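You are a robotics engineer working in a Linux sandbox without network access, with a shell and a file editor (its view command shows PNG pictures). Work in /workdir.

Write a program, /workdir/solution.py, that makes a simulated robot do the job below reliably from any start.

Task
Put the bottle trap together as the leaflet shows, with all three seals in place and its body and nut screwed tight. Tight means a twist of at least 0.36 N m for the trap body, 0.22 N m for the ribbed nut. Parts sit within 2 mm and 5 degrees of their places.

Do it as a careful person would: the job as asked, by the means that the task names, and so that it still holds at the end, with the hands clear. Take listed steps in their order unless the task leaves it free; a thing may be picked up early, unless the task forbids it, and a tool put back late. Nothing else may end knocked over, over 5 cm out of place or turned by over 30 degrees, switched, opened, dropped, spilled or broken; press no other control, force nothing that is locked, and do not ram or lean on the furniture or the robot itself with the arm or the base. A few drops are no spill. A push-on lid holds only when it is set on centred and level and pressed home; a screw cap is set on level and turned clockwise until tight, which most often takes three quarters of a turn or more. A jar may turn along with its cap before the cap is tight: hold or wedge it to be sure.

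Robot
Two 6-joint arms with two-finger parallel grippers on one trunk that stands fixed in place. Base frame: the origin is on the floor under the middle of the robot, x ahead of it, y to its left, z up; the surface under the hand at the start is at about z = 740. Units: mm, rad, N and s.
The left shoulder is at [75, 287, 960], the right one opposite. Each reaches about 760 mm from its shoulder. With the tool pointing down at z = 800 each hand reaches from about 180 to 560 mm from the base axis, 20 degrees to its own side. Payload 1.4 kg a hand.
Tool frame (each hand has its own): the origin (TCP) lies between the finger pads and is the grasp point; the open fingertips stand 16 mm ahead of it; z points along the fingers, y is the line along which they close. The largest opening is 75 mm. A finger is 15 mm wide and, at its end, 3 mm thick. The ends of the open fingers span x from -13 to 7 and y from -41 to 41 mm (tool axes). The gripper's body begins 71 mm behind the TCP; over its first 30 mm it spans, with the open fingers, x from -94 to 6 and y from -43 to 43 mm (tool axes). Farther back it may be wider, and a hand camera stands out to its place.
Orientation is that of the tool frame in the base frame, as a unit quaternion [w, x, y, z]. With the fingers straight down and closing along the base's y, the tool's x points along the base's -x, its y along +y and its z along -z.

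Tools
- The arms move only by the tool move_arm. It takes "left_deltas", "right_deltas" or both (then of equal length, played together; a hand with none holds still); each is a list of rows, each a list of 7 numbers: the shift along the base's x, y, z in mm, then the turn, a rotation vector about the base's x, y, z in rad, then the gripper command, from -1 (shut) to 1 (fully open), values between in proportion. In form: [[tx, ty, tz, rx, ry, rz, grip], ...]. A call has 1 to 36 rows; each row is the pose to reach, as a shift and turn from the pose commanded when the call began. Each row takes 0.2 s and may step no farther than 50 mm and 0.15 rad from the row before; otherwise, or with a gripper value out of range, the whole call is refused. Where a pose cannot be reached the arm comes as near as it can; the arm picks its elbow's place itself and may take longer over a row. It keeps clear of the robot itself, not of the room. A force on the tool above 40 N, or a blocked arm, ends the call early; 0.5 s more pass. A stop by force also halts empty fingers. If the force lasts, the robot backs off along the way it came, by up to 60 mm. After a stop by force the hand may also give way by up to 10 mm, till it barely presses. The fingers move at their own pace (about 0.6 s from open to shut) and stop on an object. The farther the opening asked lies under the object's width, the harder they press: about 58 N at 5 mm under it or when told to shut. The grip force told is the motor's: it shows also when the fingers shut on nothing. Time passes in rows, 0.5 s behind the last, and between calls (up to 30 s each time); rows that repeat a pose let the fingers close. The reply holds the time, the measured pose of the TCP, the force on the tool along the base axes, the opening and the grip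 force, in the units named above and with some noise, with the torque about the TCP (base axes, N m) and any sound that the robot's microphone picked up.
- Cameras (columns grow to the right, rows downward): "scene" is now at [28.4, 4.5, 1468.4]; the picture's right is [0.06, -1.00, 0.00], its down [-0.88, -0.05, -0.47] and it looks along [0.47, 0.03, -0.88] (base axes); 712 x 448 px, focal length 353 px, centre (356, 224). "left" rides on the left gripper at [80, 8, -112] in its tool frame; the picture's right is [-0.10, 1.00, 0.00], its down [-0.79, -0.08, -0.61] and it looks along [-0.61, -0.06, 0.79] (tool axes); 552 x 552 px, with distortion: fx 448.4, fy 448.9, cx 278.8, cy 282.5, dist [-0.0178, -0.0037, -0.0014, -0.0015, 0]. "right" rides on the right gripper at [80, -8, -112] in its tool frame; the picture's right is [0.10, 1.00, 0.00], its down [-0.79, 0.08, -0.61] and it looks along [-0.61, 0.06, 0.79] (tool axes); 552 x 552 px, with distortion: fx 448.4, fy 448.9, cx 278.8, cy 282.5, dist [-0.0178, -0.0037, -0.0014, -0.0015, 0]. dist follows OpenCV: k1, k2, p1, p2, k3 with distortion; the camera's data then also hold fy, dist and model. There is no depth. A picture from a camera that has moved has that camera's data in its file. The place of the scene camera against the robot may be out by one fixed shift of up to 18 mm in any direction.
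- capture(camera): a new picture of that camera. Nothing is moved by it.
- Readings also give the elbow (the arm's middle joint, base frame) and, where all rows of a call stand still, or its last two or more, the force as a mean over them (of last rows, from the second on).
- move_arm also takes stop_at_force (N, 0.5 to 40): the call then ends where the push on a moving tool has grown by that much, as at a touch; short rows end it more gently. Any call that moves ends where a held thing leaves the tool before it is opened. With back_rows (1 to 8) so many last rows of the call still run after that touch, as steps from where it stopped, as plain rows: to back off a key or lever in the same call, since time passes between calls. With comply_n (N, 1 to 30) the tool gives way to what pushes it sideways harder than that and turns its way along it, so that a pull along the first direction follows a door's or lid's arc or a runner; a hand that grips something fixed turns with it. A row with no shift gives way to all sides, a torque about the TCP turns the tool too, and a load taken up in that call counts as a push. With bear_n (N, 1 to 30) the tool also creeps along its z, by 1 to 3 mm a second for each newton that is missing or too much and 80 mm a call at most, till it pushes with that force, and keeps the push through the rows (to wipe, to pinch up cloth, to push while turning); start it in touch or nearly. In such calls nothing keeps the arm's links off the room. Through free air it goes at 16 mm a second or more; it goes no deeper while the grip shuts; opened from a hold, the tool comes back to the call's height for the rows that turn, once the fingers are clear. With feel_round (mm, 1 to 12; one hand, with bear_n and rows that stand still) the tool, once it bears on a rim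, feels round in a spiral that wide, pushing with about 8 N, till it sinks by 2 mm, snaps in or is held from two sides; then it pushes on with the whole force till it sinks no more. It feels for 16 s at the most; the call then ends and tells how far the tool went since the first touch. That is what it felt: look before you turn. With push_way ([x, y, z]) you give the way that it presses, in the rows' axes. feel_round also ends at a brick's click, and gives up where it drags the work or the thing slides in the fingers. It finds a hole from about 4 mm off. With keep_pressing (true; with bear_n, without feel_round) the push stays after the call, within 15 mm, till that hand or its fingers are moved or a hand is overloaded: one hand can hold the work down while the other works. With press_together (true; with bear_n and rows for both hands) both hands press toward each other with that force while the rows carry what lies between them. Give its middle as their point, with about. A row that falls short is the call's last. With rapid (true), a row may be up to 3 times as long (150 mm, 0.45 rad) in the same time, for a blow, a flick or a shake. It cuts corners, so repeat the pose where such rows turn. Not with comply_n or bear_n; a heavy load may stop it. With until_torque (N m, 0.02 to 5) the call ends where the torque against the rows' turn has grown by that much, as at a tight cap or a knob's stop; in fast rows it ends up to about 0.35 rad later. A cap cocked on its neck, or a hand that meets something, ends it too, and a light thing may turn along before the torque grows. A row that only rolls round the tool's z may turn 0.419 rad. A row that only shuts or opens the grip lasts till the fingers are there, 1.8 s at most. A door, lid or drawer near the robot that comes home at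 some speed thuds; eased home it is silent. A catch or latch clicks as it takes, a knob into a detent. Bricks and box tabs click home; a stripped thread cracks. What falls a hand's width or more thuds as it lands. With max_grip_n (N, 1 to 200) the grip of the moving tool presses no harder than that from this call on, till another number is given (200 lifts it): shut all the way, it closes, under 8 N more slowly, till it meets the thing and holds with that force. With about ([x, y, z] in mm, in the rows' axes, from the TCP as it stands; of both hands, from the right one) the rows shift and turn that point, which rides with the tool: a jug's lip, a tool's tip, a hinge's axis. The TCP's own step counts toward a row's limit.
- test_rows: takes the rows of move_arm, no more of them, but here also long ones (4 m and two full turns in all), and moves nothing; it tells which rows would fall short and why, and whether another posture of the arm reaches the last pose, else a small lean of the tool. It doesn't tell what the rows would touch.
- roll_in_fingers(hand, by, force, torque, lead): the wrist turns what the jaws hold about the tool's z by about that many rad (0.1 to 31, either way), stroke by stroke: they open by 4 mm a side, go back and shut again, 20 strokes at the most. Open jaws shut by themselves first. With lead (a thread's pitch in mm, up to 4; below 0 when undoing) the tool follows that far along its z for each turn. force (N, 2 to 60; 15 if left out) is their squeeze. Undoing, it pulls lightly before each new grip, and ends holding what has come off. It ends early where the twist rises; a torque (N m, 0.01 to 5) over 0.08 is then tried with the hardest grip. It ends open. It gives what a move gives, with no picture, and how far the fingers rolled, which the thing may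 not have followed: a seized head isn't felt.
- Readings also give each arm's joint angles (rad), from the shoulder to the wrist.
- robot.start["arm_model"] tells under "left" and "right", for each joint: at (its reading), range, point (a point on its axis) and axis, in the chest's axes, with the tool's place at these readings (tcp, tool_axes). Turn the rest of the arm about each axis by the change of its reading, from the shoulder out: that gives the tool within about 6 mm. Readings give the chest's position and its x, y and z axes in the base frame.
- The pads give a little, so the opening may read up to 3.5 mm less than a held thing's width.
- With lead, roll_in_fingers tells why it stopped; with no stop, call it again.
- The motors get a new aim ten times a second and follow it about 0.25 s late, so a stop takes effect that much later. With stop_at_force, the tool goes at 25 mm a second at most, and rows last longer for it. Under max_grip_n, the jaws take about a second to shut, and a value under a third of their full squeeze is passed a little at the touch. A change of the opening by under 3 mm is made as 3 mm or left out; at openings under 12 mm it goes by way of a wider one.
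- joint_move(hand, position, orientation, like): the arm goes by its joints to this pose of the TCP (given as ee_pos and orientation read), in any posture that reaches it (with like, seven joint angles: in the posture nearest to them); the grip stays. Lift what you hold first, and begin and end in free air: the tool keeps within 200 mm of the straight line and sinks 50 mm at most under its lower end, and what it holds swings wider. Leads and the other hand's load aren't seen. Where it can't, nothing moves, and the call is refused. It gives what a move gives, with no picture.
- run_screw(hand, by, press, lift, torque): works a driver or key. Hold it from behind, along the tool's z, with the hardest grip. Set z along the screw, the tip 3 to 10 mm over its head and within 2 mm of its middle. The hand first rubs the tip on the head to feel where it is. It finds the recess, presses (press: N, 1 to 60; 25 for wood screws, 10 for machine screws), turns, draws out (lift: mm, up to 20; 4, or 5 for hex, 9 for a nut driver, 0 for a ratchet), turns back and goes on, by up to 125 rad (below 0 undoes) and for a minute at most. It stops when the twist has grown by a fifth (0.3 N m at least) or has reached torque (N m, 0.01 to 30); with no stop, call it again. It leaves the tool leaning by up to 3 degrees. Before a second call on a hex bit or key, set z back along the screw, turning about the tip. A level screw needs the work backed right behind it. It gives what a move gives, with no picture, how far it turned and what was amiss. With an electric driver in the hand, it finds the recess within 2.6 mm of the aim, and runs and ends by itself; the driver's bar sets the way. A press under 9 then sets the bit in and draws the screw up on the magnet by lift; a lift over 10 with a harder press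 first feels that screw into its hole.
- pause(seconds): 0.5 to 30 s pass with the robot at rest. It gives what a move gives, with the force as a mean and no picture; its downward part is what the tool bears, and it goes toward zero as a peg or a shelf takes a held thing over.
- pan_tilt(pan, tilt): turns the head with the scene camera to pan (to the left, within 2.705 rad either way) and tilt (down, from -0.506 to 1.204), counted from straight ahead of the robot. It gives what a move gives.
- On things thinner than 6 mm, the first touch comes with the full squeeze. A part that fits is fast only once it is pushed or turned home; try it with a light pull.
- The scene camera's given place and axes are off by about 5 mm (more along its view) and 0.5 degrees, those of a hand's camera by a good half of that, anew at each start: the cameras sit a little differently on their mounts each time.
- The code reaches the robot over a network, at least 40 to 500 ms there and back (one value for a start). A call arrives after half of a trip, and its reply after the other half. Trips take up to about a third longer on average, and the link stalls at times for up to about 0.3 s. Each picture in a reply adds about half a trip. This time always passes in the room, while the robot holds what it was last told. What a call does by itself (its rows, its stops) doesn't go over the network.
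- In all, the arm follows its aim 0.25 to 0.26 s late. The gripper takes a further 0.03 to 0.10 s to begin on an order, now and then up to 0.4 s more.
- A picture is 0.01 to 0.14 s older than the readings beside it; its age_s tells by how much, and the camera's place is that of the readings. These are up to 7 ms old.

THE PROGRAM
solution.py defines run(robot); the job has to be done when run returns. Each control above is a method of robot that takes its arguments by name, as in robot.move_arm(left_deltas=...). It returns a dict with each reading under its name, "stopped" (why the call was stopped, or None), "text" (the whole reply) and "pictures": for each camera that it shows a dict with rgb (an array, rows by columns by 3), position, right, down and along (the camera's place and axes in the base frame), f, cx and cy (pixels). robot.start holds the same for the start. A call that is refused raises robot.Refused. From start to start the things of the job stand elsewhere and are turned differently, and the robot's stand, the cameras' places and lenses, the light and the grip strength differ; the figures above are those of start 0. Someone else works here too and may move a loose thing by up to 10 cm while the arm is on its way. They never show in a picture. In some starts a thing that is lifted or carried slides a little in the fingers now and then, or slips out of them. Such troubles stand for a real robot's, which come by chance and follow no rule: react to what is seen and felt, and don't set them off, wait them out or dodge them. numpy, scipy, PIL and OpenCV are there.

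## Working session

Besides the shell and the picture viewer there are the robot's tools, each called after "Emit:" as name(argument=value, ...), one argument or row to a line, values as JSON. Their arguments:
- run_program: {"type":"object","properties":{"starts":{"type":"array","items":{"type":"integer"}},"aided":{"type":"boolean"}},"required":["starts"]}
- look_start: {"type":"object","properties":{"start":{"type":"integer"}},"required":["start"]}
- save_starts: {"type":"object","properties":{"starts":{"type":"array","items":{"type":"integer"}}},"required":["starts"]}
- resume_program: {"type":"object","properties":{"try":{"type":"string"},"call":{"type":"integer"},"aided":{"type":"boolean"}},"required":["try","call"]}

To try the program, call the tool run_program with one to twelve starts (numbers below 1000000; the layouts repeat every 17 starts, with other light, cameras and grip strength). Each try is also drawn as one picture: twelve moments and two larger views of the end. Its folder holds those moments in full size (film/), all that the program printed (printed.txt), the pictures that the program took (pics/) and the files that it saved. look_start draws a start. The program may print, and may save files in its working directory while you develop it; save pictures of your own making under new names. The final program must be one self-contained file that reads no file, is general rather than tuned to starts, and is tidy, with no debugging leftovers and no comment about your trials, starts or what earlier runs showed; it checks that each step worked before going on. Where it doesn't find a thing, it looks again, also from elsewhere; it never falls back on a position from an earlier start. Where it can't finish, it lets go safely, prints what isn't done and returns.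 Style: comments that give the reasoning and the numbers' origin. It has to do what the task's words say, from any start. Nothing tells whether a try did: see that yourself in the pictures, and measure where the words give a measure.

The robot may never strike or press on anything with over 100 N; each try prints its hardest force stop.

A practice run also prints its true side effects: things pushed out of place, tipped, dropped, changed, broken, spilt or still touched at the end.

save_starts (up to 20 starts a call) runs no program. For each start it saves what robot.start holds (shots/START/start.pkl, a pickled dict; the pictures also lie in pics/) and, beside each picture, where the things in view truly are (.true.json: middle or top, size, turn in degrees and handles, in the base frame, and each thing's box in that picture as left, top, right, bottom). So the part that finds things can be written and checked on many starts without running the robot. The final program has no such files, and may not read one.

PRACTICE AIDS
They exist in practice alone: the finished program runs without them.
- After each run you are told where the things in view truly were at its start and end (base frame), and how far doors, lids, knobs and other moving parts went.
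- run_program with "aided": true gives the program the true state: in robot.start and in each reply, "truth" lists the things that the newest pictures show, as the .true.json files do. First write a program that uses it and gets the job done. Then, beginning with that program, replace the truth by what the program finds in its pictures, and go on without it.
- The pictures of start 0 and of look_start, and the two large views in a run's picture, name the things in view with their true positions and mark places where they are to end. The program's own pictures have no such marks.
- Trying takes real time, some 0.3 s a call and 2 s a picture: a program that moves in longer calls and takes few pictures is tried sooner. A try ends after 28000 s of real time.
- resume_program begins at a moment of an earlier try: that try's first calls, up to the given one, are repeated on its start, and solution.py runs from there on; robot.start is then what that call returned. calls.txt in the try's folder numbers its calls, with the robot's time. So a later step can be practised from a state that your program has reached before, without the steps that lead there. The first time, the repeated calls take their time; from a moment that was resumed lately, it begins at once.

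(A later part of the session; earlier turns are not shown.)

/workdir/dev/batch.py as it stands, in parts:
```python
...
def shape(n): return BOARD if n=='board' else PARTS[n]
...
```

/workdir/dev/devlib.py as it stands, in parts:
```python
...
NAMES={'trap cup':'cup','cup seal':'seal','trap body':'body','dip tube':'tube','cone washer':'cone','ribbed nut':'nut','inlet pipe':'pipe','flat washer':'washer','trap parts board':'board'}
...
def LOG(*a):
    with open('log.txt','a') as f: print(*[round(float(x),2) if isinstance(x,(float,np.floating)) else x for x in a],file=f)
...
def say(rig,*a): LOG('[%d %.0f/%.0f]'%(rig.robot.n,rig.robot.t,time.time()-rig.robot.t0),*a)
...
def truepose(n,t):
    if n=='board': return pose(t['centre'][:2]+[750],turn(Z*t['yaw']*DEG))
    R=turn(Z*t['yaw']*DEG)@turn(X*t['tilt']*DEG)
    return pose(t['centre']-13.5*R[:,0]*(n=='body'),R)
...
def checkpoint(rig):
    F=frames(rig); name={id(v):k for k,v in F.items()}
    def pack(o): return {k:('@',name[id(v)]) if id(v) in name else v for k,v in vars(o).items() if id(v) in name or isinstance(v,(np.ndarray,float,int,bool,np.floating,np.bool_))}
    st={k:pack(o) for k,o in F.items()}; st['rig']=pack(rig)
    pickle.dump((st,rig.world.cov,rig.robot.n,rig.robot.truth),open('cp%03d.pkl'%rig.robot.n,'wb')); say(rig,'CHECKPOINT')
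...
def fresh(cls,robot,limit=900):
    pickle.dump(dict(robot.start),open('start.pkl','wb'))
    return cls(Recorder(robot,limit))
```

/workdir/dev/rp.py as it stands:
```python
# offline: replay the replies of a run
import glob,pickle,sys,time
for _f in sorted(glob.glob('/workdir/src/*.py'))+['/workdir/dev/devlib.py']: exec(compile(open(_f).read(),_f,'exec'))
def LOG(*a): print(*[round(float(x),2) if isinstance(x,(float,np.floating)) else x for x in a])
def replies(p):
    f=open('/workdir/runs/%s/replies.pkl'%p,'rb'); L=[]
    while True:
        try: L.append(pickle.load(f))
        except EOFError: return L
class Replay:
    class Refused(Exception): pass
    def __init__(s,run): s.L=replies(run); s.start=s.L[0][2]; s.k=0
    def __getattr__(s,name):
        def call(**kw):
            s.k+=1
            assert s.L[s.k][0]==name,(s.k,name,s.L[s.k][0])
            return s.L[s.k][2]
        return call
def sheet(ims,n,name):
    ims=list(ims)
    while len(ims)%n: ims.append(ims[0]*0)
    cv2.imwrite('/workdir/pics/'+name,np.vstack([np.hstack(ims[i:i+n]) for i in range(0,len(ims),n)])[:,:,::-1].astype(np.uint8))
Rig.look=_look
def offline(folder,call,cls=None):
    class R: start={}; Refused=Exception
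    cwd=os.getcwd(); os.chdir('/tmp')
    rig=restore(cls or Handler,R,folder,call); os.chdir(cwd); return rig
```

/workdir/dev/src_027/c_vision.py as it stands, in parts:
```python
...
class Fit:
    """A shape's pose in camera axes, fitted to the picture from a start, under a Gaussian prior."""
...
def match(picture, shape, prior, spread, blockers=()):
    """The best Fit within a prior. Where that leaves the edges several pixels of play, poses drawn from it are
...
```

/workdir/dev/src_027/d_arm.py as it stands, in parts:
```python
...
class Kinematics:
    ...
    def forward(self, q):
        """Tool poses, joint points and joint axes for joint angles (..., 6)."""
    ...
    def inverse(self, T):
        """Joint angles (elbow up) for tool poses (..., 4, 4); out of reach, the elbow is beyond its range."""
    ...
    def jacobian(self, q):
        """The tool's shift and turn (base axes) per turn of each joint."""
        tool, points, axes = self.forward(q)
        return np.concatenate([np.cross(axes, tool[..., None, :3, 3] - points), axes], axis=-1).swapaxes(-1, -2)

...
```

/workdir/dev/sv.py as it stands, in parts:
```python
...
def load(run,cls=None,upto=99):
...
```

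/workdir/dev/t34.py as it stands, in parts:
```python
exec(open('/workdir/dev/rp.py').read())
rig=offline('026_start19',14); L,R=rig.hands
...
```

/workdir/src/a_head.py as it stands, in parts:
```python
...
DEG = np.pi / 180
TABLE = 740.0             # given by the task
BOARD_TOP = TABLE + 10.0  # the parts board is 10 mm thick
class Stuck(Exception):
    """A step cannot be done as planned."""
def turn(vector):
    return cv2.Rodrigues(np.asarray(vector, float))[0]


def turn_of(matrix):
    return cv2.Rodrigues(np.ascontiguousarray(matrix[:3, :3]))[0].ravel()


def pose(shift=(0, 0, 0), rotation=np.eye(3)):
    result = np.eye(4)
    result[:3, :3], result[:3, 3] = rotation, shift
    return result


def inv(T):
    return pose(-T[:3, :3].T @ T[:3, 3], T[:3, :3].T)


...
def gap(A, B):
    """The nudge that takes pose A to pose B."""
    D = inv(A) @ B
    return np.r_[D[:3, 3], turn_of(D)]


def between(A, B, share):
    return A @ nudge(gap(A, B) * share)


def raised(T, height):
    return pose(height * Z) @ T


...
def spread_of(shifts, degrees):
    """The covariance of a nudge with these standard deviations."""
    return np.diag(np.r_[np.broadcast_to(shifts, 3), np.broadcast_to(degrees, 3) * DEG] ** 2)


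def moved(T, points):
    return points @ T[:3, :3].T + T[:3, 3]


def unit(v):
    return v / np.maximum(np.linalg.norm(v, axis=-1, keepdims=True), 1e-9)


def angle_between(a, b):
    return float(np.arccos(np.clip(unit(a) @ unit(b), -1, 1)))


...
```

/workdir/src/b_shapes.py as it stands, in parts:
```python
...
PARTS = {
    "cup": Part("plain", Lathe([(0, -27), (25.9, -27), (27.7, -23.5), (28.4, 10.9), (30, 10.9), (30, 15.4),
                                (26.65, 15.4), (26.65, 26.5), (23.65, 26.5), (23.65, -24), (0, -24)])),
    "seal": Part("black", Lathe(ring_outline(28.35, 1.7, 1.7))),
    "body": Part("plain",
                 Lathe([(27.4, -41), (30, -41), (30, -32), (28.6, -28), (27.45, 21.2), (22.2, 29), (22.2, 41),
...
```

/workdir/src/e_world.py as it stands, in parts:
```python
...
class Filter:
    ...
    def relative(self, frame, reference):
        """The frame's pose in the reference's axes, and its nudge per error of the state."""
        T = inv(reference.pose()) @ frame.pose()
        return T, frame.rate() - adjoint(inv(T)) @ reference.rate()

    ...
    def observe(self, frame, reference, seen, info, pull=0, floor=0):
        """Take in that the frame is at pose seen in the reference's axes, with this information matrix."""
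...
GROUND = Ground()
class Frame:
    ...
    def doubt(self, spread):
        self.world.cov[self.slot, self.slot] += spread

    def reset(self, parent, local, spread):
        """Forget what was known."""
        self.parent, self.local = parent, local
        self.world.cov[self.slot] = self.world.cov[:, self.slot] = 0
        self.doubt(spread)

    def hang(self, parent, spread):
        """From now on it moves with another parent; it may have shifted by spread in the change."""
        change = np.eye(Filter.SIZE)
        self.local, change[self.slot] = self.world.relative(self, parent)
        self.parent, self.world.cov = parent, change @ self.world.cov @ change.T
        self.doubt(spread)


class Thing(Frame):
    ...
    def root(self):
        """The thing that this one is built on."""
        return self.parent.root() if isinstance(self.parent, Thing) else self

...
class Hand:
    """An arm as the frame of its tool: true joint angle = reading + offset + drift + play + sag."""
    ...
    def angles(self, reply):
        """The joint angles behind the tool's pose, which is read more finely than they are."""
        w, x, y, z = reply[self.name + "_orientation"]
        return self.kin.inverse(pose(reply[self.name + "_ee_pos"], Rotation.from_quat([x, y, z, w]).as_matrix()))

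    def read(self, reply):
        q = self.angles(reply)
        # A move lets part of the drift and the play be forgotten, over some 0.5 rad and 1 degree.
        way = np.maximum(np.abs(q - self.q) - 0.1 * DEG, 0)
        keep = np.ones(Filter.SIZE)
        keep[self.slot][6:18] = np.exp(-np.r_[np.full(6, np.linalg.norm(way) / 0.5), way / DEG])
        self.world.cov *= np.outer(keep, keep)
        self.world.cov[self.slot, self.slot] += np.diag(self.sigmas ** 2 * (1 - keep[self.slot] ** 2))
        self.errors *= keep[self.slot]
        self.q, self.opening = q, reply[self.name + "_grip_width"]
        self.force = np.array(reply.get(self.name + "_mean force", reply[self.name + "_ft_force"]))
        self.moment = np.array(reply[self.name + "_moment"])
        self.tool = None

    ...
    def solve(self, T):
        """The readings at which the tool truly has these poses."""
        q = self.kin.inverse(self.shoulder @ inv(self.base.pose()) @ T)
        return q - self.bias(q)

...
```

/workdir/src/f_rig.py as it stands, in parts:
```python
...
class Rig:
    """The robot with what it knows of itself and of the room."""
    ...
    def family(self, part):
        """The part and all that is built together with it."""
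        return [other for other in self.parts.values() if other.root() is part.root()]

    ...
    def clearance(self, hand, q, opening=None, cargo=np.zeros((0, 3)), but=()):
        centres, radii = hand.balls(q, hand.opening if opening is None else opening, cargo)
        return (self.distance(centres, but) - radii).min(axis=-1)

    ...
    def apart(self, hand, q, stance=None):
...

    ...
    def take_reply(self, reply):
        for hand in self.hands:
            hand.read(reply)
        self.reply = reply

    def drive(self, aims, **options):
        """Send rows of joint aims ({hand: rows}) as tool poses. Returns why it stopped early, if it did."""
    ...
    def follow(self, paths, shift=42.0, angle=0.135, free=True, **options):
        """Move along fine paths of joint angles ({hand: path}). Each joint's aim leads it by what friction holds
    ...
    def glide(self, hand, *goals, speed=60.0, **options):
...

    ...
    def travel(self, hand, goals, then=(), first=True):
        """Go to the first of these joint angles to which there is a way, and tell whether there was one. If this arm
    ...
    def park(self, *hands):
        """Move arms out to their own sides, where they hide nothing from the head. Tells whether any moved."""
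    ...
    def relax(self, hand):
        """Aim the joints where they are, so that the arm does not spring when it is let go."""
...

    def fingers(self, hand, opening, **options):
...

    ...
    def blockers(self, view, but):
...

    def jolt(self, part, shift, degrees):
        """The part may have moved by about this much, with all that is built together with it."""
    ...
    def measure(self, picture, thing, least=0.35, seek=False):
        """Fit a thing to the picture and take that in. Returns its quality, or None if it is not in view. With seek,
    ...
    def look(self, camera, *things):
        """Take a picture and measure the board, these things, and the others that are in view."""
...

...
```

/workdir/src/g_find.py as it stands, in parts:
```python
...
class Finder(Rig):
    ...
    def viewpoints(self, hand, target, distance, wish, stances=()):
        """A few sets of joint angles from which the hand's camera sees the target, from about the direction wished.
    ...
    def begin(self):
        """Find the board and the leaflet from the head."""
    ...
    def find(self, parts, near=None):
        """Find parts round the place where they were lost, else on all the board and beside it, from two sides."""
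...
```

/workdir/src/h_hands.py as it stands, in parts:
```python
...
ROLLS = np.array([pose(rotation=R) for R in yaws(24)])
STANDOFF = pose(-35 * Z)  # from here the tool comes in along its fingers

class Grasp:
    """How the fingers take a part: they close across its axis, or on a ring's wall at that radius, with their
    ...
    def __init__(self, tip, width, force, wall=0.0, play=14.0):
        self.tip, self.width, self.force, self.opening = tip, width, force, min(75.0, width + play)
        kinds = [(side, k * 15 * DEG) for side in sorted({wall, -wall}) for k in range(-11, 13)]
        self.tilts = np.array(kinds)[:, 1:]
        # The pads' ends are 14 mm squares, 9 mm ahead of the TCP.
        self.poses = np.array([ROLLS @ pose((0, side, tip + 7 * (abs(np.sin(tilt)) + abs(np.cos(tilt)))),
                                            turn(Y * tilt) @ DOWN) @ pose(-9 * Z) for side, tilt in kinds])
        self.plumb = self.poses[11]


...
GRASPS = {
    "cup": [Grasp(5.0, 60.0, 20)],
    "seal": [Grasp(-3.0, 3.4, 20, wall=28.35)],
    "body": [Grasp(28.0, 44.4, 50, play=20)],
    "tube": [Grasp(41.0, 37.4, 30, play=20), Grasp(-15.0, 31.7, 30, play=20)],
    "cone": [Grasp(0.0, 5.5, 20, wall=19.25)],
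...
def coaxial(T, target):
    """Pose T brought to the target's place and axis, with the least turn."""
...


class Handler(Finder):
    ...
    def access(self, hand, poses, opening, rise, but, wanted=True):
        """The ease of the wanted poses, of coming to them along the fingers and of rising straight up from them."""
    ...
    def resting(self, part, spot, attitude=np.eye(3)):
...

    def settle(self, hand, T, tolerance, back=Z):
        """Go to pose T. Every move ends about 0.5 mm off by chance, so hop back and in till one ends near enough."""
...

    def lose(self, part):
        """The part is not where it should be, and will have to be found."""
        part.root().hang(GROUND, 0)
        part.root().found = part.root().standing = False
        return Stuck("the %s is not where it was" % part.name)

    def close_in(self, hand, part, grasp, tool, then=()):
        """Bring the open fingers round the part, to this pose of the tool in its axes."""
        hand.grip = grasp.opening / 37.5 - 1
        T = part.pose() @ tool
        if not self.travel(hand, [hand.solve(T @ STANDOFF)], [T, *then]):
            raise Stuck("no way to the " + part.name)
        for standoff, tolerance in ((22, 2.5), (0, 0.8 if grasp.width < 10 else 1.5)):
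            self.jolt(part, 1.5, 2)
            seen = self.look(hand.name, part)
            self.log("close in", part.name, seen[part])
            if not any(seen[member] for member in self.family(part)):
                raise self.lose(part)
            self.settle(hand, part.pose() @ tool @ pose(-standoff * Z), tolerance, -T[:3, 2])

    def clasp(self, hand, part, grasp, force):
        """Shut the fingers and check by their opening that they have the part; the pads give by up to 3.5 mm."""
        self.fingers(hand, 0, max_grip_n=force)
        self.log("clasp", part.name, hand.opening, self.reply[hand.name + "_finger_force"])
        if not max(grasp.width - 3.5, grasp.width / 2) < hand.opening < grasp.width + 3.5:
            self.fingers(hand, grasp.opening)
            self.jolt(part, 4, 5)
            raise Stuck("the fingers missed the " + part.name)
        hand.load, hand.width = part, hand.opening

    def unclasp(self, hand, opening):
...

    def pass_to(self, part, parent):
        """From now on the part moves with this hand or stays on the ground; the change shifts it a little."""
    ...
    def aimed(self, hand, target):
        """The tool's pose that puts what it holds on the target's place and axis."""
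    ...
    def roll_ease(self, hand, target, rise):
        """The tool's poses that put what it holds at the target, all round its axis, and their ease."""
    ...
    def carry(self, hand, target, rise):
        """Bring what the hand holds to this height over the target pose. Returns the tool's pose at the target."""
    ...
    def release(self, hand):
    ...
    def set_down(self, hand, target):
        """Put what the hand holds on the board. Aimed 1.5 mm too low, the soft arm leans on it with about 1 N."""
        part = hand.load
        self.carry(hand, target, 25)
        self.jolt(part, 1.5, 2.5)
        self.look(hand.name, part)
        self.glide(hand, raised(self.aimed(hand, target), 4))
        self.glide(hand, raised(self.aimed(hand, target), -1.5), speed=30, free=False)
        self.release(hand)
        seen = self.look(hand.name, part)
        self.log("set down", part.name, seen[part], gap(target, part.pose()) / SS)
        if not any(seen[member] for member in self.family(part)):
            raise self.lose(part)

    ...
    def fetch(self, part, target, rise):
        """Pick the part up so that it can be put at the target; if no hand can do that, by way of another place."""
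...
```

```bash
cd /workdir; sed -i 's/^STANDOFF = pose(-35 \* Z)/STANDOFF = pose(-50 * Z)/' src/h_hands.py
python - <<'E'
p='/workdir/src/h_hands.py'; s=open(p).read()
s=s.replace('''        if not self.travel(hand, [hand.solve(T @ STANDOFF)], [T, *then]):''','''        if not self.travel(hand, [hand.solve(T @ STANDOFF)], [T, *then], first=not self.holder(part)):''')
s=s.replace('''    def lose(self, part):
        """The part is not where it should be, and will have to be found."""
        part.root().hang(GROUND, 0)
        part.root().found = part.root().standing = False
        return Stuck("the %s is not where it was" % part.name)
''','''    def holder(self, part):
        return next((hand for hand in self.hands if hand.load and hand.load.root() is part.root()), None)

    def lose(self, part):
        """The part is not where it should be; unless a hand has it, it will have to be found."""
        if not self.holder(part):
            part.root().hang(GROUND, 0)
            part.root().found = part.root().standing = False
        return Stuck("the %s is not where it was" % part.name)
''')
s=s.replace("        self.plumb = self.poses[11]\n","        self.plumb, self.level = self.poses[11, 0], self.poses[17]  # tilted by 0 and by 90 degrees\n")
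open(p,'w').write(s)
E
cat > src/i_job.py <<'E'


# ---------------------------------------------------------------------------------------------------------------
# The job.

# The leaflet's steps 2 to 8, after the cup has been stood up. Heights are those of the part's middle over that of
# its base: where its lower end comes to a narrow mouth, where it rests, and where it ends when screwed down.
# The twists (N m) are those asked for plus 0.2, twice what the joints' friction can add to the reading.
Step = collections.namedtuple("Step", "base mouths rest home twist")
STEPS = {
    "seal": Step("cup", [28.2], 17.4, 17.4, None),
    "body": Step("cup", [67.5], 65.3, 59.5, 0.36 + 0.2),
    "tube": Step("body", [89.5, 73.2], -11.5, -11.5, None),
    "cone": Step("body", [44.8], 41.2, 41.2, None),
    "nut": Step("body", [54.0], 45.6, 38.4, 0.22 + 0.2),
    "pipe": Step("body", [89.0], 69.7, 69.7, None),
    "washer": Step("pipe", [43.6], 38.0, 38.0, None),
}
PITCH = 3.0
HOLD = Grasp(-15.0, 55.5, 200, play=20)  # the cup by its ribs, against the twist


def clockwise(angles):
    return np.array([pose(rotation=turn(-Z * angle)) for angle in angles])


def height_over_cup(name):
    return 0.0 if name == "cup" else STEPS[name].home + height_over_cup(STEPS[name].base)


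def lowest_held(name, tip):
    """How far down a part can be taken: to its rest, unless the fingertips come to the rim of its base before that."""
    return max(STEPS[name].rest - 1, PARTS[STEPS[name].base].half + 1.5 - tip)


class Fitter(Handler):
    def __init__(self, robot):
        super().__init__(robot)
        self.cup = self.parts["cup"]
        self.caught, self.tight = set(), set()  # names of the parts whose threads hold, and are tight

    def undone(self):
        return [name for name, step in STEPS.items()
                if self.parts[name].parent is not self.parts[step.base] or step.twist and name not in self.tight]

    def pin(self, frame, reference, T, shifts, tilt):
        """Take in, as if measured, that the frame has about this place and axis in the reference's axes."""
        seen = coaxial(self.world.relative(frame, reference)[0], T)
        self.world.observe(frame, reference, seen, np.linalg.inv(spread_of(shifts, (tilt, tilt, 1000))))

    # -- Where to build

    def arc(self, hand, part, T, tool):
        """The tool's poses on the longest arc through which the hand can turn the part at pose T clockwise."""
        poses = T @ clockwise(np.arange(0, 4 * np.pi, 0.1)) @ tool
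        able = self.ease(hand, poses, GRASPS[part.name][0].opening, [part, *self.family(self.cup)]) > 0.2
        return max(np.split(poses, np.flatnonzero(~able)), key=len)[1:]

    def site_worth(self, sites):
        """How well the parts up to the next screwed one can be brought to the cup at each of these poses."""
        worth = np.zeros(len(sites))
        for name in self.undone():
            part, step, grasp = self.parts[name], STEPS[name], GRASPS[name][0]
            low = lowest_held(name, grasp.tip) + 2
            targets = [raised(site, height_over_cup(step.base) + low) for site in sites]
            if not self.holder(part) and name not in self.caught:
                plans = self.plans(part, [part.pose()], targets, step.mouths[0] + 20 - low)
                worth += [np.clip(plan.worth, -0.5, 0.8) for plan in plans]
            if step.twist:
                spans = [max(len(self.arc(hand, part, raised(T, 20), grasp.plumb)) for hand in self.hands) for T in targets]
                return worth + np.minimum(spans, 38) / 10
        return worth

    def stand_up(self):
        """Stand the cup, with what is on it, where there is room and the next parts can be fitted."""
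        handle = self.parts[next((name for name in ("nut", "body") if name in self.caught), "cup")]
        hand, lift = self.holder(handle), (inv(self.cup.pose()) @ handle.pose())[2, 3]
        spots, rooms = self.spots(self.cup, 32, 6)
        here = inv(self.board.pose()) @ self.cup.pose()
        loose = "seal" not in self.undone() and "body" not in self.caught or "tube" not in self.undone() and "nut" not in self.caught
        if not hand and loose and here[2, 2] > np.cos(6 * DEG):
            return self.stands()  # moving it would spill what lies loose on it
        sites = [pose(spot + self.cup.shape.half * Z) for spot in spots]
        targets = [raised(site, lift) for site in sites]
        if not sites:
            raise Stuck("no room on the board")
        if hand:
            ease = [self.roll_ease(hand, T, 25)[1].max() for T in targets]
        else:
            ease = [plan.ease for plan in self.plans(handle, [handle.pose()], targets)]
        worth = self.site_worth(sites) + np.minimum(rooms, 70) / 70 + 3 * np.clip(ease, 0, 0.5)
        self.log("sites", np.c_[spots[:, :2], rooms, np.array(ease) * 10, worth * 10].tolist().__repr__()[:0], spots[worth.argmax()], rooms, np.array(ease) * 10, worth * 10)
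        target = targets[worth.argmax()]
        self.set_down(hand or self.fetch(handle, target, 25), target)
        self.stands()

    def stands(self):
        """The cup is seen to stand; the board tells its height and tilt better than any picture."""
        here = inv(self.board.pose()) @ self.cup.pose()
        if here[2, 2] < np.cos(8 * DEG):
            raise Stuck("the cup does not stand")
        floor = min((0, TABLE - BOARD_TOP), key=lambda height: abs(here[2, 3] - self.cup.shape.half - height))
        self.pin(self.cup, self.board, pose((*here[:2, 3], floor + self.cup.shape.half)), (1000, 1000, 0.4), 0.2)
        self.cup.standing = True

    # -- Putting a part on

    def watch(self, hand, target, then=()):
        """Bring the other hand's camera to look on, at right angles to this hand's own, which judges depth poorly."""
        other = self.other(hand)
        side = unit(np.cross(Z, hand.eye.pose()[:3, 3] - target))
        stances = [hand.q, *(hand.solve(T) for T in then)]
        self.travel(other, self.viewpoints(other, target, 255, side * np.sign(side[1] * other.side) + 0.6 * Z, stances),
                    first=False)

    def look_twice(self, hand, *things):
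        """Look with both hands' cameras. Returns the better quality of each part."""
        views = [self.look(each.name, *things) for each in (self.other(hand), hand)]
        self.log("looks", [(thing.name, [view[thing] and round(view[thing], 2) for view in views]) for thing in things])
        return {part: max(view[part] or 0 for view in views) for part in views[0]}

    def align(self, hand, base, height):
        """Hold the part over its base at this height, centred to 0.8 mm: the closest fits have about that play."""
        part = hand.load
        for _ in range(6):
            self.jolt(base, 1, 1)
            self.jolt(part, 1, 1.5)
            seen = self.look_twice(hand, base, part)
            if not any(seen[member] for member in self.family(base)):
                raise self.lose(base)
            T = inv(base.pose()) @ part.pose()
            miss = (T @ [0, 0, -part.shape.half, 1])[:2]
            self.log("align", part.name, T[:3, 3], miss, T[:2, 2] / DEG)
            if seen[part] and np.hypot(*miss) < 0.8 and abs(T[2, 3] - height) < 2.5 and T[2, 2] > np.cos(1.5 * DEG):
                return
            if seen[part]:
                self.settle(hand, self.aimed(hand, base.pose() @ pose(height * Z)), 0.6)
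        raise Stuck("the %s could not be centred" % part.name)

    def lower(self, hand, base, height):
        """Take the part down to this height. Tells whether it got there; on a rim the soft arm just lags behind."""
        self.glide(hand, self.aimed(hand, base.pose() @ pose(height * Z)), speed=30, free=False)
        T = inv(base.pose()) @ hand.load.pose()
        self.log("lower", hand.load.name, height, T[:3, 3], hand.force)
        return T[2, 3] < height + 4

    def insert(self, hand, base):
        """Bring the part through each mouth and as far down as the fingers can go."""
        part, step = hand.load, STEPS[hand.load.name]
        corners = np.array([(x, y * hand.opening / 2, 16) for x in (-7, 7) for y in (-1, 1)])
        for mouth in step.mouths:
            for _ in range(3):
                self.align(hand, base, mouth + 4.5)
                low = lowest_held(part.name, moved(inv(part.pose()) @ hand.pose(), corners)[:, 2].min())
                if self.lower(hand, base, max(mouth - 8, low)):
                    break
                self.glide(hand, self.aimed(hand, base.pose() @ pose((mouth + 4.5) * Z)), speed=30)
            else:
                raise Stuck("the %s does not go in" % part.name)
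        if low < mouth - 8 and not self.lower(hand, base, low):
            raise Stuck("the %s does not go down" % part.name)

    def put_on(self, part):
        step = STEPS[part.name]
        base, low = self.parts[step.base], lowest_held(part.name, GRASPS[part.name][0].tip) + 2
        rise = step.mouths[0] + 20 - low
        hand = self.holder(part) or self.fetch(part, raised(base.pose(), low), rise)
        T = self.carry(hand, raised(base.pose(), low), rise)
        self.watch(hand, base.pose()[:3, 3] + base.shape.half * Z, [T, T @ STANDOFF])
        try:
            self.insert(hand, base)
        except Stuck:
            if hand.holds():
                self.glide(hand, raised(self.aimed(hand, raised(base.pose(), low)), rise), speed=30)
            raise
        self.release(hand)
        self.check_seat(hand, part, base, step.rest)

    def check_seat(self, hand, part, base, height):
        """See that the part has fallen onto its seat; it may be anywhere on the way there."""
        seat = coaxial(part.pose(), base.pose() @ pose(height * Z))
        fall = abs(gap(part.pose(), seat)[2])
        part.reset(base, inv(base.pose()) @ between(part.pose(), seat, 0.7), spread_of((1.5, 1.5, 1.5 + fall / 2), (4, 4, 5)))
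        part.hang(GROUND, 0)
        self.jolt(base, 1.5, 2)
        seen = self.look_twice(hand, base, part)
        T = inv(base.pose()) @ part.pose()
        self.log("seat", part.name, seen[part], T[:3, 3] - height * Z, T[:2, 2] / DEG)
        # The tube vanishes in the body, so there only a clear sight of it speaks against its being home.
        if seen[part] < (0.6 if part.name == "tube" else 0.35):
            if part.name != "tube":
                raise self.lose(part)
        elif np.linalg.norm(T[:3, 3] - height * Z) > 3 or T[2, 2] < np.cos(6 * DEG):
            raise Stuck("the %s is not on its seat" % part.name)
        part.reset(base, coaxial(T, pose(height * Z)), spread_of((0.4, 0.4, 0.5), (0.7, 0.7, 3)))

    # -- Screwing

    def start_thread(self, part):
        """Turn the part by one stroke while leaning on it. The light cup turns along, but by less, so that the thread
        catches; then all can be lifted by it."""
        grasp = GRASPS[part.name][0]
        arcs = {hand: self.arc(hand, part, part.pose(), grasp.plumb) for hand in self.hands}
        hand = max(self.hands, key=lambda hand: len(arcs[hand]) + 0.005 * hand.side * part.pose()[1, 3])
        if len(arcs[hand]) < 15:
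            raise Stuck("no hand can turn the " + part.name)
        self.close_in(hand, part, grasp, inv(part.pose()) @ arcs[hand][0], arcs[hand][::8])
        self.clasp(hand, part, grasp, 200)
        stood = self.cup.pose()
        self.pass_to(part, hand)
        q = hand.solve(stood @ clockwise(0.1 * np.arange(len(arcs[hand]))) @ inv(stood) @ hand.pose())
        # The joints are springs: each is aimed as far beyond as its share of 7 N takes.
        aims = q + hand.trim - 7e-3 * hand.kin.jacobian(q)[:, 2] / hand.STIFFNESS
        self.drive({hand: np.vstack([(hand.aim + aims[0]) / 2, aims[0], aims])})
        self.relax(hand)
        self.glide(hand, raised(hand.pose(), 20))
        self.watch(hand, stood[:3, 3] + 40 * Z)
        picture = self.picture(self.other(hand).name)
        self.measure(picture, self.board)
        view = inv(picture.eye.pose())
        came, stayed = (match(picture, self.cup.shape, view @ T, spread_of(2, 2)).quality for T in (self.cup.pose(), stood))
        self.log("lifted", part.name, len(arcs[hand]), came, stayed)
        if stayed > came:
            part.hang(hand, 0)
            self.cup.reset(GROUND, stood, spread_of((3, 3, 1), (0.3, 0.3, 10)))
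        else:
            self.caught.add(part.name)
            part.doubt(spread_of((0, 0, 1.5), 0))
        if part.name == "nut":
            self.find_outlet([picture, self.picture(hand.name)])

    def find_outlet(self, pictures):
        """The body has turned along with the nut by an unknown angle."""
        body, spread = self.parts["body"], spread_of(1.5, (2, 2, 6))
        views = [(picture, inv(picture.eye.pose())) for picture in pictures]
        scores = [sum(Fit(picture, body.shape, view @ T, view @ T, spread, self.blockers(view, body)).quality
                      for picture, view in views) for T in body.pose() @ ROLLS]
        self.log("outlet", np.array(scores) * 10)
        body.local = body.local @ ROLLS[np.argmax(scores)]
        body.doubt(spread_of(0, (0, 0, 8)))

    def present(self, hand):
        """Hold the assembly aslant before the chest, and take its cup with the other hand."""
        part, other = hand.load, self.other(hand)
        tool = inv(self.cup.pose()) @ hand.pose()
        options = []
        for x, y, z, lean, way in itertools.product((380, 420), (40, 80), (910, 940), (50, 65), (120, 135)):
            T = pose((x, -hand.side * y, z), turn(Z * hand.side * way * DEG) @ turn(Y * lean * DEG))
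            arc, ease = self.arc(hand, part, T, tool), self.access(other, T @ HOLD.level, 75, 0, self.family(part))
            if len(arc):
                leeway = min(hand.kin.leeway(hand.solve(arc[len(arc) // 2])), other.kin.leeway(other.solve(T @ HOLD.level[ease.argmax()])))
                options.append((min(len(arc) / 38, 1) + ease.max() + leeway, arc[0], T @ HOLD.level))
        _, T, holds = max(options, key=lambda option: option[0])
        if not self.travel(hand, [hand.solve(T)]):
            raise Stuck("no way to hold the trap up")
        holds = self.cup.pose() @ HOLD.level
        ease = self.access(other, holds, 75, 0, self.family(part)) + np.minimum(other.kin.leeway(other.solve(holds)), 0.6)
        self.log("station", _, self.cup.pose()[:3, 3], self.cup.pose()[:3, 2], ease.max())
        self.close_in(other, self.cup, HOLD, HOLD.level[ease.argmax()])
        self.clasp(other, self.cup, HOLD, HOLD.force)
        self.pass_to(self.cup, other)

    def roll_path(self, hand, T, axis, way):
        """Joint angles at every 0.02 rad while the tool turns from pose T about the axis, as far as the wrist goes."""
        q = hand.solve(axis @ clockwise(way * 0.02 * np.arange(300)) @ inv(axis) @ T)
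        return q[:20 + np.argmax(hand.kin.leeway(q[20:]) < 0.05)]

    def regrip(self, hand, part):
        """Turn the open hand back and take the part again."""
        grasp = GRASPS[part.name][0]
        self.jolt(part, 1, 1.5)
        self.look_twice(hand, self.cup, part)
        path = self.roll_path(hand, coaxial(hand.pose(), part.pose() @ grasp.plumb), part.pose(), -1)
        self.follow({hand: np.vstack([hand.q, path[::4]])})
        self.clasp(hand, part, grasp, 200)

    def wind(self, hand, part):
        """Turn the part till its twist is reached or the wrist is at its end, and tell which. It runs on till the
        torque rises, and is then tightened in steps, reading the twist at both wrists."""
        axis, wanted = part.pose(), STEPS[part.name].twist
        path = self.roll_path(hand, hand.pose(), axis, 1)
        k, twist = 0, 0.0
        while twist < wanted and k < len(path) - 1:
            if twist < 0.15 and k < len(path) - 6:
                self.drive({hand: path[k + 5::5] + hand.trim}, until_torque=0.2)
                k = np.abs(path[:, 5] - hand.q[5]).argmin()
            # Thread and arms together give way by a radian for 1.6 to 2.5 N m.
            k = min(k + int(np.clip((wanted - twist) / 2.5 / 0.02, 1, 6)), len(path) - 1)
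            self.drive({hand: path[[k, k]] + hand.trim})
            twist = (hand.moment - self.other(hand).moment) @ axis[:3, 2] / 2
            self.log("wind", k * 0.02 / DEG, twist, hand.moment @ axis[:3, 2])
        turned = abs(hand.q[5] - path[0, 5])
        part.local = part.local @ pose(-PITCH * turned / (2 * np.pi) * Z, turn(-Z * turned))
        part.doubt(spread_of((0, 0, 0.3), (0, 0, 4)))
        return twist >= wanted

    def tighten(self, part):
        if not any(hand.load is self.cup for hand in self.hands):
            self.present(self.holder(part))
        hand, keeper = sorted(self.hands, key=lambda hand: hand.load is self.cup)
        for _ in range(8):  # about four strokes are needed
            if not hand.load:
                self.regrip(hand, part)
            if self.wind(hand, part):
                break
            self.unclasp(hand, GRASPS[part.name][0].opening)
        else:
            raise Stuck("the %s does not get tight" % part.name)
        self.tight.add(part.name)
        self.relax(hand)
        self.unclasp(keeper, HOLD.opening)
        self.pass_to(part, hand)
        self.glide(keeper, keeper.pose() @ STANDOFF)
        self.log("tight", part.name, part.local[:3, 3])
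        part.reset(part.parent, coaxial(part.local, pose(STEPS[part.name].home * Z)), spread_of(0.3, (0.3, 0.3, 6)))
        self.look_twice(hand, self.cup, part)

    # -- The whole

    def take_stock(self):
        """After a mishap: see what the hands still hold."""
        self.take_reply(self.robot.pause(seconds=1))
        dropped = {hand: hand.load for hand in self.hands if hand.load and not hand.holds()}
        for hand in dropped:
            hand.load = None
        for hand, part in dropped.items():
            if self.holder(part):
                self.pass_to(part, self.holder(part))
            self.lose(part)
            self.fingers(hand, GRASPS[part.name][0].opening)

    def advance(self):
        """Do the first thing that is still to do."""
        name = self.undone()[0]
        part, body = self.parts[name], self.parts["body"]
        lost = [other for other in self.parts.values() if other is other.root() and not other.known]
        if lost:
            sought = body if lost[0] is body.root() else lost[0]
            self.find([sought], sought.pose()[:3, 3])
        elif name in self.caught and self.holder(part):
            self.tighten(part)
        elif not self.cup.standing:
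            self.stand_up()
        elif part.parent is self.parts[STEPS[name].base]:
            self.start_thread(part)
        else:
            self.put_on(part)

    def finish(self):
        """Put down whatever is held, and take the hands away."""
        for hand in self.hands:
            if hand.load and self.other(hand).load and hand.load is self.cup:
                self.unclasp(hand, HOLD.opening)
                self.pass_to(self.cup, self.other(hand))
                self.glide(hand, hand.pose() @ STANDOFF)
        for hand in self.hands:
            if hand.load:
                self.set_down(hand, self.resting(hand.load, self.spots(hand.load, 32, 1)[0][0]))
        self.park(*self.hands)
E
cat > dev/x21.py <<'E'
def report(rig):
    tr=rig.robot.truth
    if 'cup' not in tr: return
    say(rig,'TRUTH',*['%s %s t%s @%d;'%(n,[int(v) for v in t['centre']],t['tilt'],t['n']) for n,t in tr.items() if n!='board' and t['n']>=rig.robot.n-4])
def job(rig,begin=True,most=10):
    troubles=0; troubled=False
    if begin:
        rig.begin(); rig.find(list(rig.parts.values())); checkpoint(rig)
    while rig.undone() and troubles<most:
        try:
            if troubled: troubled=False; rig.take_stock()
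            rig.advance()
        except Stuck as e:
            troubles+=1; troubled=True; say(rig,'TROUBLE',e); print('trouble at',rig.robot.n,e)
        report(rig); checkpoint(rig)
    rig.finish(); print('undone',rig.undone())
    import resource; say(rig,'END',rig.undone(),'MEM',resource.getrusage(0).ru_maxrss/1e3,'CPU',time.process_time())
def guarded(f,*a,**k):
    try: f(*a,**k)
    except BaseException:
        LOG(traceback.format_exc()); print(traceback.format_exc()[-500:])
E
cat > dev/x22.py <<'E'
def run(robot):
    guarded(job,fresh(Fitter,robot,900),most=4)
E
python - <<'E'
p='/workdir/dev/devlib.py'; s=open(p).read()
s=s.replace("isinstance(v,(np.ndarray,float,int,bool,np.floating,np.bool_))","v is None or isinstance(v,(set,np.ndarray,float,int,bool,np.floating,np.bool_))")
open(p,'w').write(s)
p='/workdir/dev/rp.py'; s=open(p).read()
s=s.replace("cls or Handler","cls or Fitter")
open(p,'w').write(s)
E
cat > dev/t40.py <<'E'
# offline planner test on all 17 layouts with true poses
exec(open('/workdir/dev/rp.py').read())
import json
def truth_rig(k):
    st=pickle.load(open(f'/workdir/shots/{k}/start.pkl','rb'))
    class R: start=st; Refused=Exception; n=0; t=0; t0=time.time()
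    rig=Fitter(R); T={}
    for f in glob.glob(f'/workdir/shots/{k}/pics/*.true.json'):
        d=json.load(open(f))
        for t in (d if isinstance(d,list) else d.get('things',d)): T[t['name']]=t
    return rig,T
if __name__=='__main__':
    rig,T=truth_rig(7); print(T)
E
python dev/t40.py | cut -c1-3000; ls runs/*/cp*.pkl | grep -v start13 | head -40
```

```text
{'trap cup': {'name': 'trap cup', 'centre': [548.0, 113.0, 774.0], 'size': [60.0, 60.0, 54.0], 'yaw': -171.0, 'tilt': 21, 'foot_top_z': [736.0, 812.0], 'box': [223, 317, 282, 384]}, 'cup seal': {'name': 'cup seal', 'centre': [349.0, 75.0, 761.0], 'size': [60.0, 60.0, 4.0], 'yaw': -92.0, 'tilt': 0, 'foot_top_z': [759.0, 762.0], 'box': [128, 130, 206, 203]}, 'dip tube': {'name': 'dip tube', 'centre': [208.0, -95.0, 755.0], 'size': [38.0, 38.0, 97.0], 'yaw': -81.0, 'tilt': 90, 'foot_top_z': [732.0, 779.0]}, 'cone washer': {'name': 'cone washer', 'centre': [342.0, -145.0, 763.0], 'size': [44.0, 44.0, 8.0], 'yaw': -92.0, 'tilt': 0, 'foot_top_z': [759.0, 767.0]}, 'inlet pipe': {'name': 'inlet pipe', 'centre': [444.0, 9.0, 791.0], 'size': [48.0, 48.0, 83.0], 'yaw': 50.0, 'tilt': 0, 'foot_top_z': [750.0, 833.0], 'box': [71, 254, 137, 327]}, 'flat washer': {'name': 'flat washer', 'centre': [339.0, -235.0, 761.0], 'size': [41.0, 41.0, 4.0], 'yaw': -92.0, 'tilt': 0, 'foot_top_z': [759.0, 763.0]}, 'trap body': {'name': 'trap body', 'centre': [471.0, 225.0, 775.0], 'size': [87.0, 60.0, 82.0], 'yaw': 20.0, 'tilt': 90, 'foot_top_z': [738.0, 812.0], 'box': [306, 224, 400, 324]}, 'ribbed nut': {'name': 'ribbed nut', 'centre': [535.0, -88.0, 758.0], 'size': [54.0, 54.0, 19.0], 'yaw': -38.0, 'tilt': 19, 'foot_top_z': [736.0, 779.0], 'box': [36, 331, 66, 358]}, 'trap parts board': {'name': 'trap parts board', 'centre': [395.0,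 -42.0, 752.0], 'size': [560.0, 270.0, 24.0], 'yaw': -92.0, 'tilt': 0, 'foot_top_z': [740.0, 764.0], 'box': [-7, 24, 379, 345]}}
runs/009_start1/cp037.pkl
runs/009_start12/cp040.pkl
runs/014_start12/cp030.pkl
runs/014_start12/cp049.pkl
runs/014_start12/cp055.pkl
runs/014_start4/cp034.pkl
runs/014_start4/cp057.pkl
runs/014_start4/cp063.pkl
runs/014_start9/cp035.pkl
runs/014_start9/cp058.pkl
runs/014_start9/cp064.pkl
runs/026_start19/cp014.pkl
runs/026_start24/cp051.pkl
runs/027_start17/cp027.pkl
runs/027_start19/cp017.pkl
runs/027_start20/cp031.pkl
runs/027_start23/cp028.pkl
runs/027_start24/cp040.pkl
runs/027_start25/cp011.pkl
runs/027_start31/cp017.pkl
runs/027_start32/cp015.pkl
runs/027_start33/cp024.pkl
```

```bash
cd /workdir; cat > dev/dry.py <<'E'
# dry run: kinematic robot, perfect sensing.  dry.py layout[f] ...
exec(open('/workdir/dev/rp.py').read())
import json
CP={0:('027_start17',27),2:('027_start19',17),3:('027_start20',31),6:('027_start23',28),7:('027_start24',40),8:('027_start25',11),14:('027_start31',17),15:('027_start32',15),16:('027_start33',24)}
class Bot:
    class Refused(Exception): pass
    def __init__(s,rig):
        s.rig=rig; s.cmd={h.name:h.kin.forward(h.aim)[0] for h in rig.hands}; s.open={h.name:h.opening for h in rig.hands}; s.t=0; s.n=0; s.t0=time.time(); s.truth={}; s.width=0; s.worst=[]
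    def reply(s):
        r=dict(stopped=None,text='')
        for h,T in s.cmd.items():
            x,y,z,w=Rotation.from_matrix(T[:3,:3]).as_quat()
            r.update({h+'_ee_pos':T[:3,3],h+'_orientation':[w,x,y,z],h+'_grip_width':s.open[h],h+'_ft_force':[0,0,0],h+'_moment':[0,0,0],h+'_finger_force':0})
        return r
    def move_arm(s,**kw):
        s.n+=1
        for hand in s.rig.hands:
            h=hand.name
            if h+'_deltas' in kw:
                rows=np.array(kw[h+'_deltas']); assert len(rows)<=36
                d=np.diff(np.vstack([np.zeros(7),rows]),axis=0)
                assert np.linalg.norm(d[:,:3],axis=1).max()<=50
                Rs=[np.eye(3)]+[turn(r[3:6]) for r in rows]
                assert max(np.linalg.norm(turn_of(b@a.T)) for a,b in zip(Rs,Rs[1:]))<.15
                T=s.cmd[h]; s.cmd[h]=pose(T[:3,3]+rows[-1,:3],Rs[-1]@T[:3,:3]); n=len(rows)
                g=37.5*(rows[-1,6]+1); s.open[h]=g if g>0 else s.width if 'max_grip_n' in kw else s.open[h]
                q=hand.kin.inverse(s.cmd[h]); a=s.rig.apart(hand,q)
                if a<10: say(s.rig,'   !! arms',a)
                if hand.kin.leeway(q)<-.01: say(s.rig,'   !! leeway',hand.kin.leeway(q))
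        s.t+=n*.2+1.1
        return s.reply()
    def pause(s,**kw): return s.reply()
class Dry(Fitter):
    def look(s,camera,*things): s.robot.n+=1; return {p:.7 for p in s.parts.values()}
    def picture(s,camera):
        class P: eye=s.eyes[camera]
        return P
    def measure(s,*a,**k): return .7
    def find_outlet(s,p): pass
    def clasp(s,hand,part,grasp,force): s.robot.width=grasp.width; super().clasp(hand,part,grasp,force)
    def check_seat(s,hand,part,base,h): part.reset(base,coaxial(inv(base.pose())@part.pose(),pose(h*Z)),spread_of(.3,.3))
    def wind(s,hand,part):
        super().wind(hand,part); s.k=getattr(s,'k',0)+1; return s.k%2==0
    def watch(s,hand,target,then=()):
        q=s.other(hand).q; super().watch(hand,target,then); e=s.other(hand).eye.pose()[:3,3]-target; o=hand.eye.pose()[:3,3]-target
        say(s,'watch','moved' if np.abs(q-s.other(hand).q).max()>1e-3 else 'STAYED','dist %.0f slant %.0f apart %.0f'%(np.linalg.norm(e),angle_between(e,Z)/DEG,angle_between(e*[1,1,0],o*[1,1,0])/DEG))
class M: quality=.5
match=lambda *a,**k:M
Hand.FRICTION=np.zeros(6)
def world(k,flip=False):
    if k in CP: rig=offline(*CP[k],cls=Dry)
    else:
        st=pickle.load(open(f'/workdir/shots/{k}/start.pkl','rb'))
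        class R: start=st
        rig=Dry(R); T={}
        for f in glob.glob(f'/workdir/shots/{k}/pics/*.true.json'):
            for t in json.load(open(f)):
                if t['name'] in NAMES: T[NAMES[t['name']]]=t
        for n,t in T.items():
            th=rig.board if n=='board' else rig.parts[n]; P=truepose(n,t)
            if flip and abs(P[2,2])<.5: P=P@pose(rotation=turn(X*np.pi))
            th.reset(GROUND,P,spread_of(1,1)); th.found=True
        rig.leaflet.reset(GROUND,rig.board.pose()@pose((0,235,-10)),spread_of(1,1)); rig.leaflet.found=True
    for h in rig.hands: h.aim=h.q; h.trim=np.zeros(6)
    rig.robot=Bot(rig); return rig
_say=say
QUIET=('close in','clasp','held','looks','align','lower','wind','tight','lifted','set down')
Rig.log=lambda rig,*a: None if a[0] in QUIET else _say(rig,*a)
def dry(rig):
    tr=0
    while rig.undone() and tr<2:
        try: rig.advance()
        except Stuck as e: tr+=1; say(rig,'TROUBLE',e)
    try: rig.finish()
    except Stuck as e: say(rig,'TROUBLE',e)
    say(rig,'END',rig.undone())
if __name__=='__main__':
    for a in sys.argv[1:]:
        print('#### layout',a); dry(world(int(a.rstrip('f')),a.endswith('f')))
E
python - <<'E'
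import json,glob
d=json.load(open(glob.glob('/workdir/shots/13/pics/*.true.json')[0])); print(type(d), list(d)[:3] if isinstance(d,dict) else '')
E
time python dev/dry.py 13
```

```text
<class 'dict'> ['time_s', 'things']
#### layout 13Traceback (most recent call last):
  File "/workdir/dev/dry.py", line 79, in <module>
    print('#### layout',a); dry(world(int(a.rstrip('f')),a.endswith('f')))
                                ~~~~~^^^^^^^^^^^^^^^^^^^^^^^^^^^^^^^^^^^^
  File "/workdir/dev/dry.py", line 58, in world
    if t['name'] in NAMES: T[NAMES[t['name']]]=t
       ~^^^^^^^^
TypeError: string indices must be integers, not 'str'

real	0m0.552s
user	0m0.675s
sys	0m0.060s
```

```bash
cd /workdir; sed -i "s/for t in json.load(open(f)):/for t in json.load(open(f))['things']:/" dev/dry.py; time python dev/dry.py 13
```

```text
#### layout 13
[0 0/2] sites  [378.1 328.7 750. ] [58.  57.5 44.7 35.3 40. ] [10. 10. 10. 10. 10.] [74.8 75.3 72.5 70.7 39.3]
[0 0/2] plan cup 1.0 left tilt 0.0
[8 10/2] carry cup 1.0
[16 22/2] plan seal 1.0 left tilt 0.0
[24 36/2] carry seal 1.0
[25 38/2] watch STAYED dist 540 slant 57 apart 110
[34 47/3] plan body 0.77 left tilt 45.0
[42 59/3] carry body 1.0
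[44 67/3] watch moved dist 255 slant 62 apart 104
[65 109/3] watch moved dist 255 slant 74 apart 133
[67 122/4] station 2.64 [380. -80. 940.] [-0.5  0.8  0.4] 1.6
[74 131/4]    !! arms 2.63
[75 136/4]    !! arms 2.55
[76 141/4]    !! arms 3.23
[77 143/4]    !! arms 1.19
[78 144/4]    !! arms 1.19
[81 146/4]    !! arms 9.17
[82 153/4]    !! arms 9.17
[83 155/4]    !! arms 2.83
[84 160/4]    !! arms 2.76
[85 165/4]    !! arms 2.59
[86 166/4]    !! arms 1.78
[87 168/4]    !! arms 1.78
[88 169/4]    !! arms 1.78
[91 173/5] sites  [371.8 148.8 749.8] [103.9 168.  140.9 104.7  56.6  44.3] [10.  10.  10.   5.5 10.  10. ] [87.  87.  87.  60.  85.1 83.3]
[91 173/5] carry body 1.0
[99 186/5] plan tube 1.0 left tilt 30.0
[107 197/5] carry tube 1.0
[109 205/5] watch moved dist 255 slant 74 apart 94
[125 222/6] plan cone 1.0 left tilt 0.0
[134 238/6] carry cone 1.0
[136 244/6] watch moved dist 255 slant 50 apart 158
[145 253/6] plan nut 1.0 left tilt 0.0
[154 271/6] carry nut 1.0
[155 277/7] watch STAYED dist 547 slant 66 apart 168
[175 318/7] watch moved dist 255 slant 74 apart 103
[177 331/7] station 2.64 [380. -80. 940.] [-0.5  0.8  0.4] 1.57
[184 339/7]    !! arms 2.51
[185 345/7]    !! arms 1.56
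[186 350/7]    !! arms 1.9
[187 351/7]    !! arms 0.82
[188 353/7]    !! arms 0.82
[191 354/7]    !! arms 7.85
[192 362/7]    !! arms 7.85
[193 363/7]    !! arms 2.34
[194 368/7]    !! arms 2.14
[195 373/7]    !! arms 1.92
[196 375/7]    !! arms 2.0
[197 376/7]    !! arms 2.0
[198 378/7]    !! arms 2.0
[201 382/8] sites  [371.8 148.8 749.8] [168.  168.  168.  168.  132.5 108.9] [10.  10.   9.7 10.  10.   4.2] [41.  41.  41.  41.  41.  38.7]
[201 382/8] carry nut 1.0
[209 398/8] plan pipe 1.0 right tilt 45.0
[217 410/8] carry pipe 1.0
[220 420/9] watch moved dist 255 slant 74 apart 97
[230 431/9] plan washer 1.0 left tilt 15.0
[239 447/9] carry washer 1.0
[241 456/9] watch moved dist 255 slant 74 apart 111
[251 470/10] END []
real	0m10.060s
user	0m11.880s
sys	0m0.538s
```

```bash
cd /workdir; cat > dev/t41.py <<'E'
import sys; sys.argv=['x']
src=open('/workdir/dev/dry.py').read().replace("if __name__=='__main__':","if 0:"); exec(src)
rig=world(13)
_t=Rig.travel
def travel(s,hand,goals,then=(),first=True):
    q=hand.q; r=_t(s,hand,goals,then,first)
    if not r:
        print('no way',hand.name,len(goals),'from',hand.q/DEG,hand.pose()[:3,3],'other',s.other(hand).pose()[:3,3])
        for g in goals: print('  goal',g/DEG,hand.poses(g)[:3,3],s.clearance(hand,g),s.apart(hand,g))
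    return r
Rig.travel=travel
dry(rig)
E
python dev/t41.py | grep -B2 -A5 "no way"
```

```text
[16 22/2] plan seal 1.0 left tilt 0.0
[24 36/2] carry seal 1.0
no way right 0 from [42.5 13.8 88.3 77.8 90.1 42.3] [263.4 -73.6 983.4] other [353.7 314.4 837.2]
[25 38/2] watch STAYED dist 540 slant 57 apart 110
[34 47/2] plan body 0.77 left tilt 45.0
[42 59/2] carry body 1.0
[44 67/3] watch moved dist 255 slant 62 apart 104
[65 109/3] watch moved dist 255 slant 74 apart 133
--
[145 253/7] plan nut 1.0 left tilt 0.0
[154 271/7] carry nut 1.0
no way right 0 from [ -0.   -8.3 110.   78.3  90.   -0. ] [ 250. -300.  990.] other [372.1 149.1 921.8]
[155 277/7] watch STAYED dist 547 slant 66 apart 168
[175 318/7] watch moved dist 255 slant 74 apart 103
[177 331/8] station 2.64 [380. -80. 940.] [-0.5  0.8  0.4] 1.57
[184 339/8]    !! arms 2.51
[185 345/8]    !! arms 1.56
```

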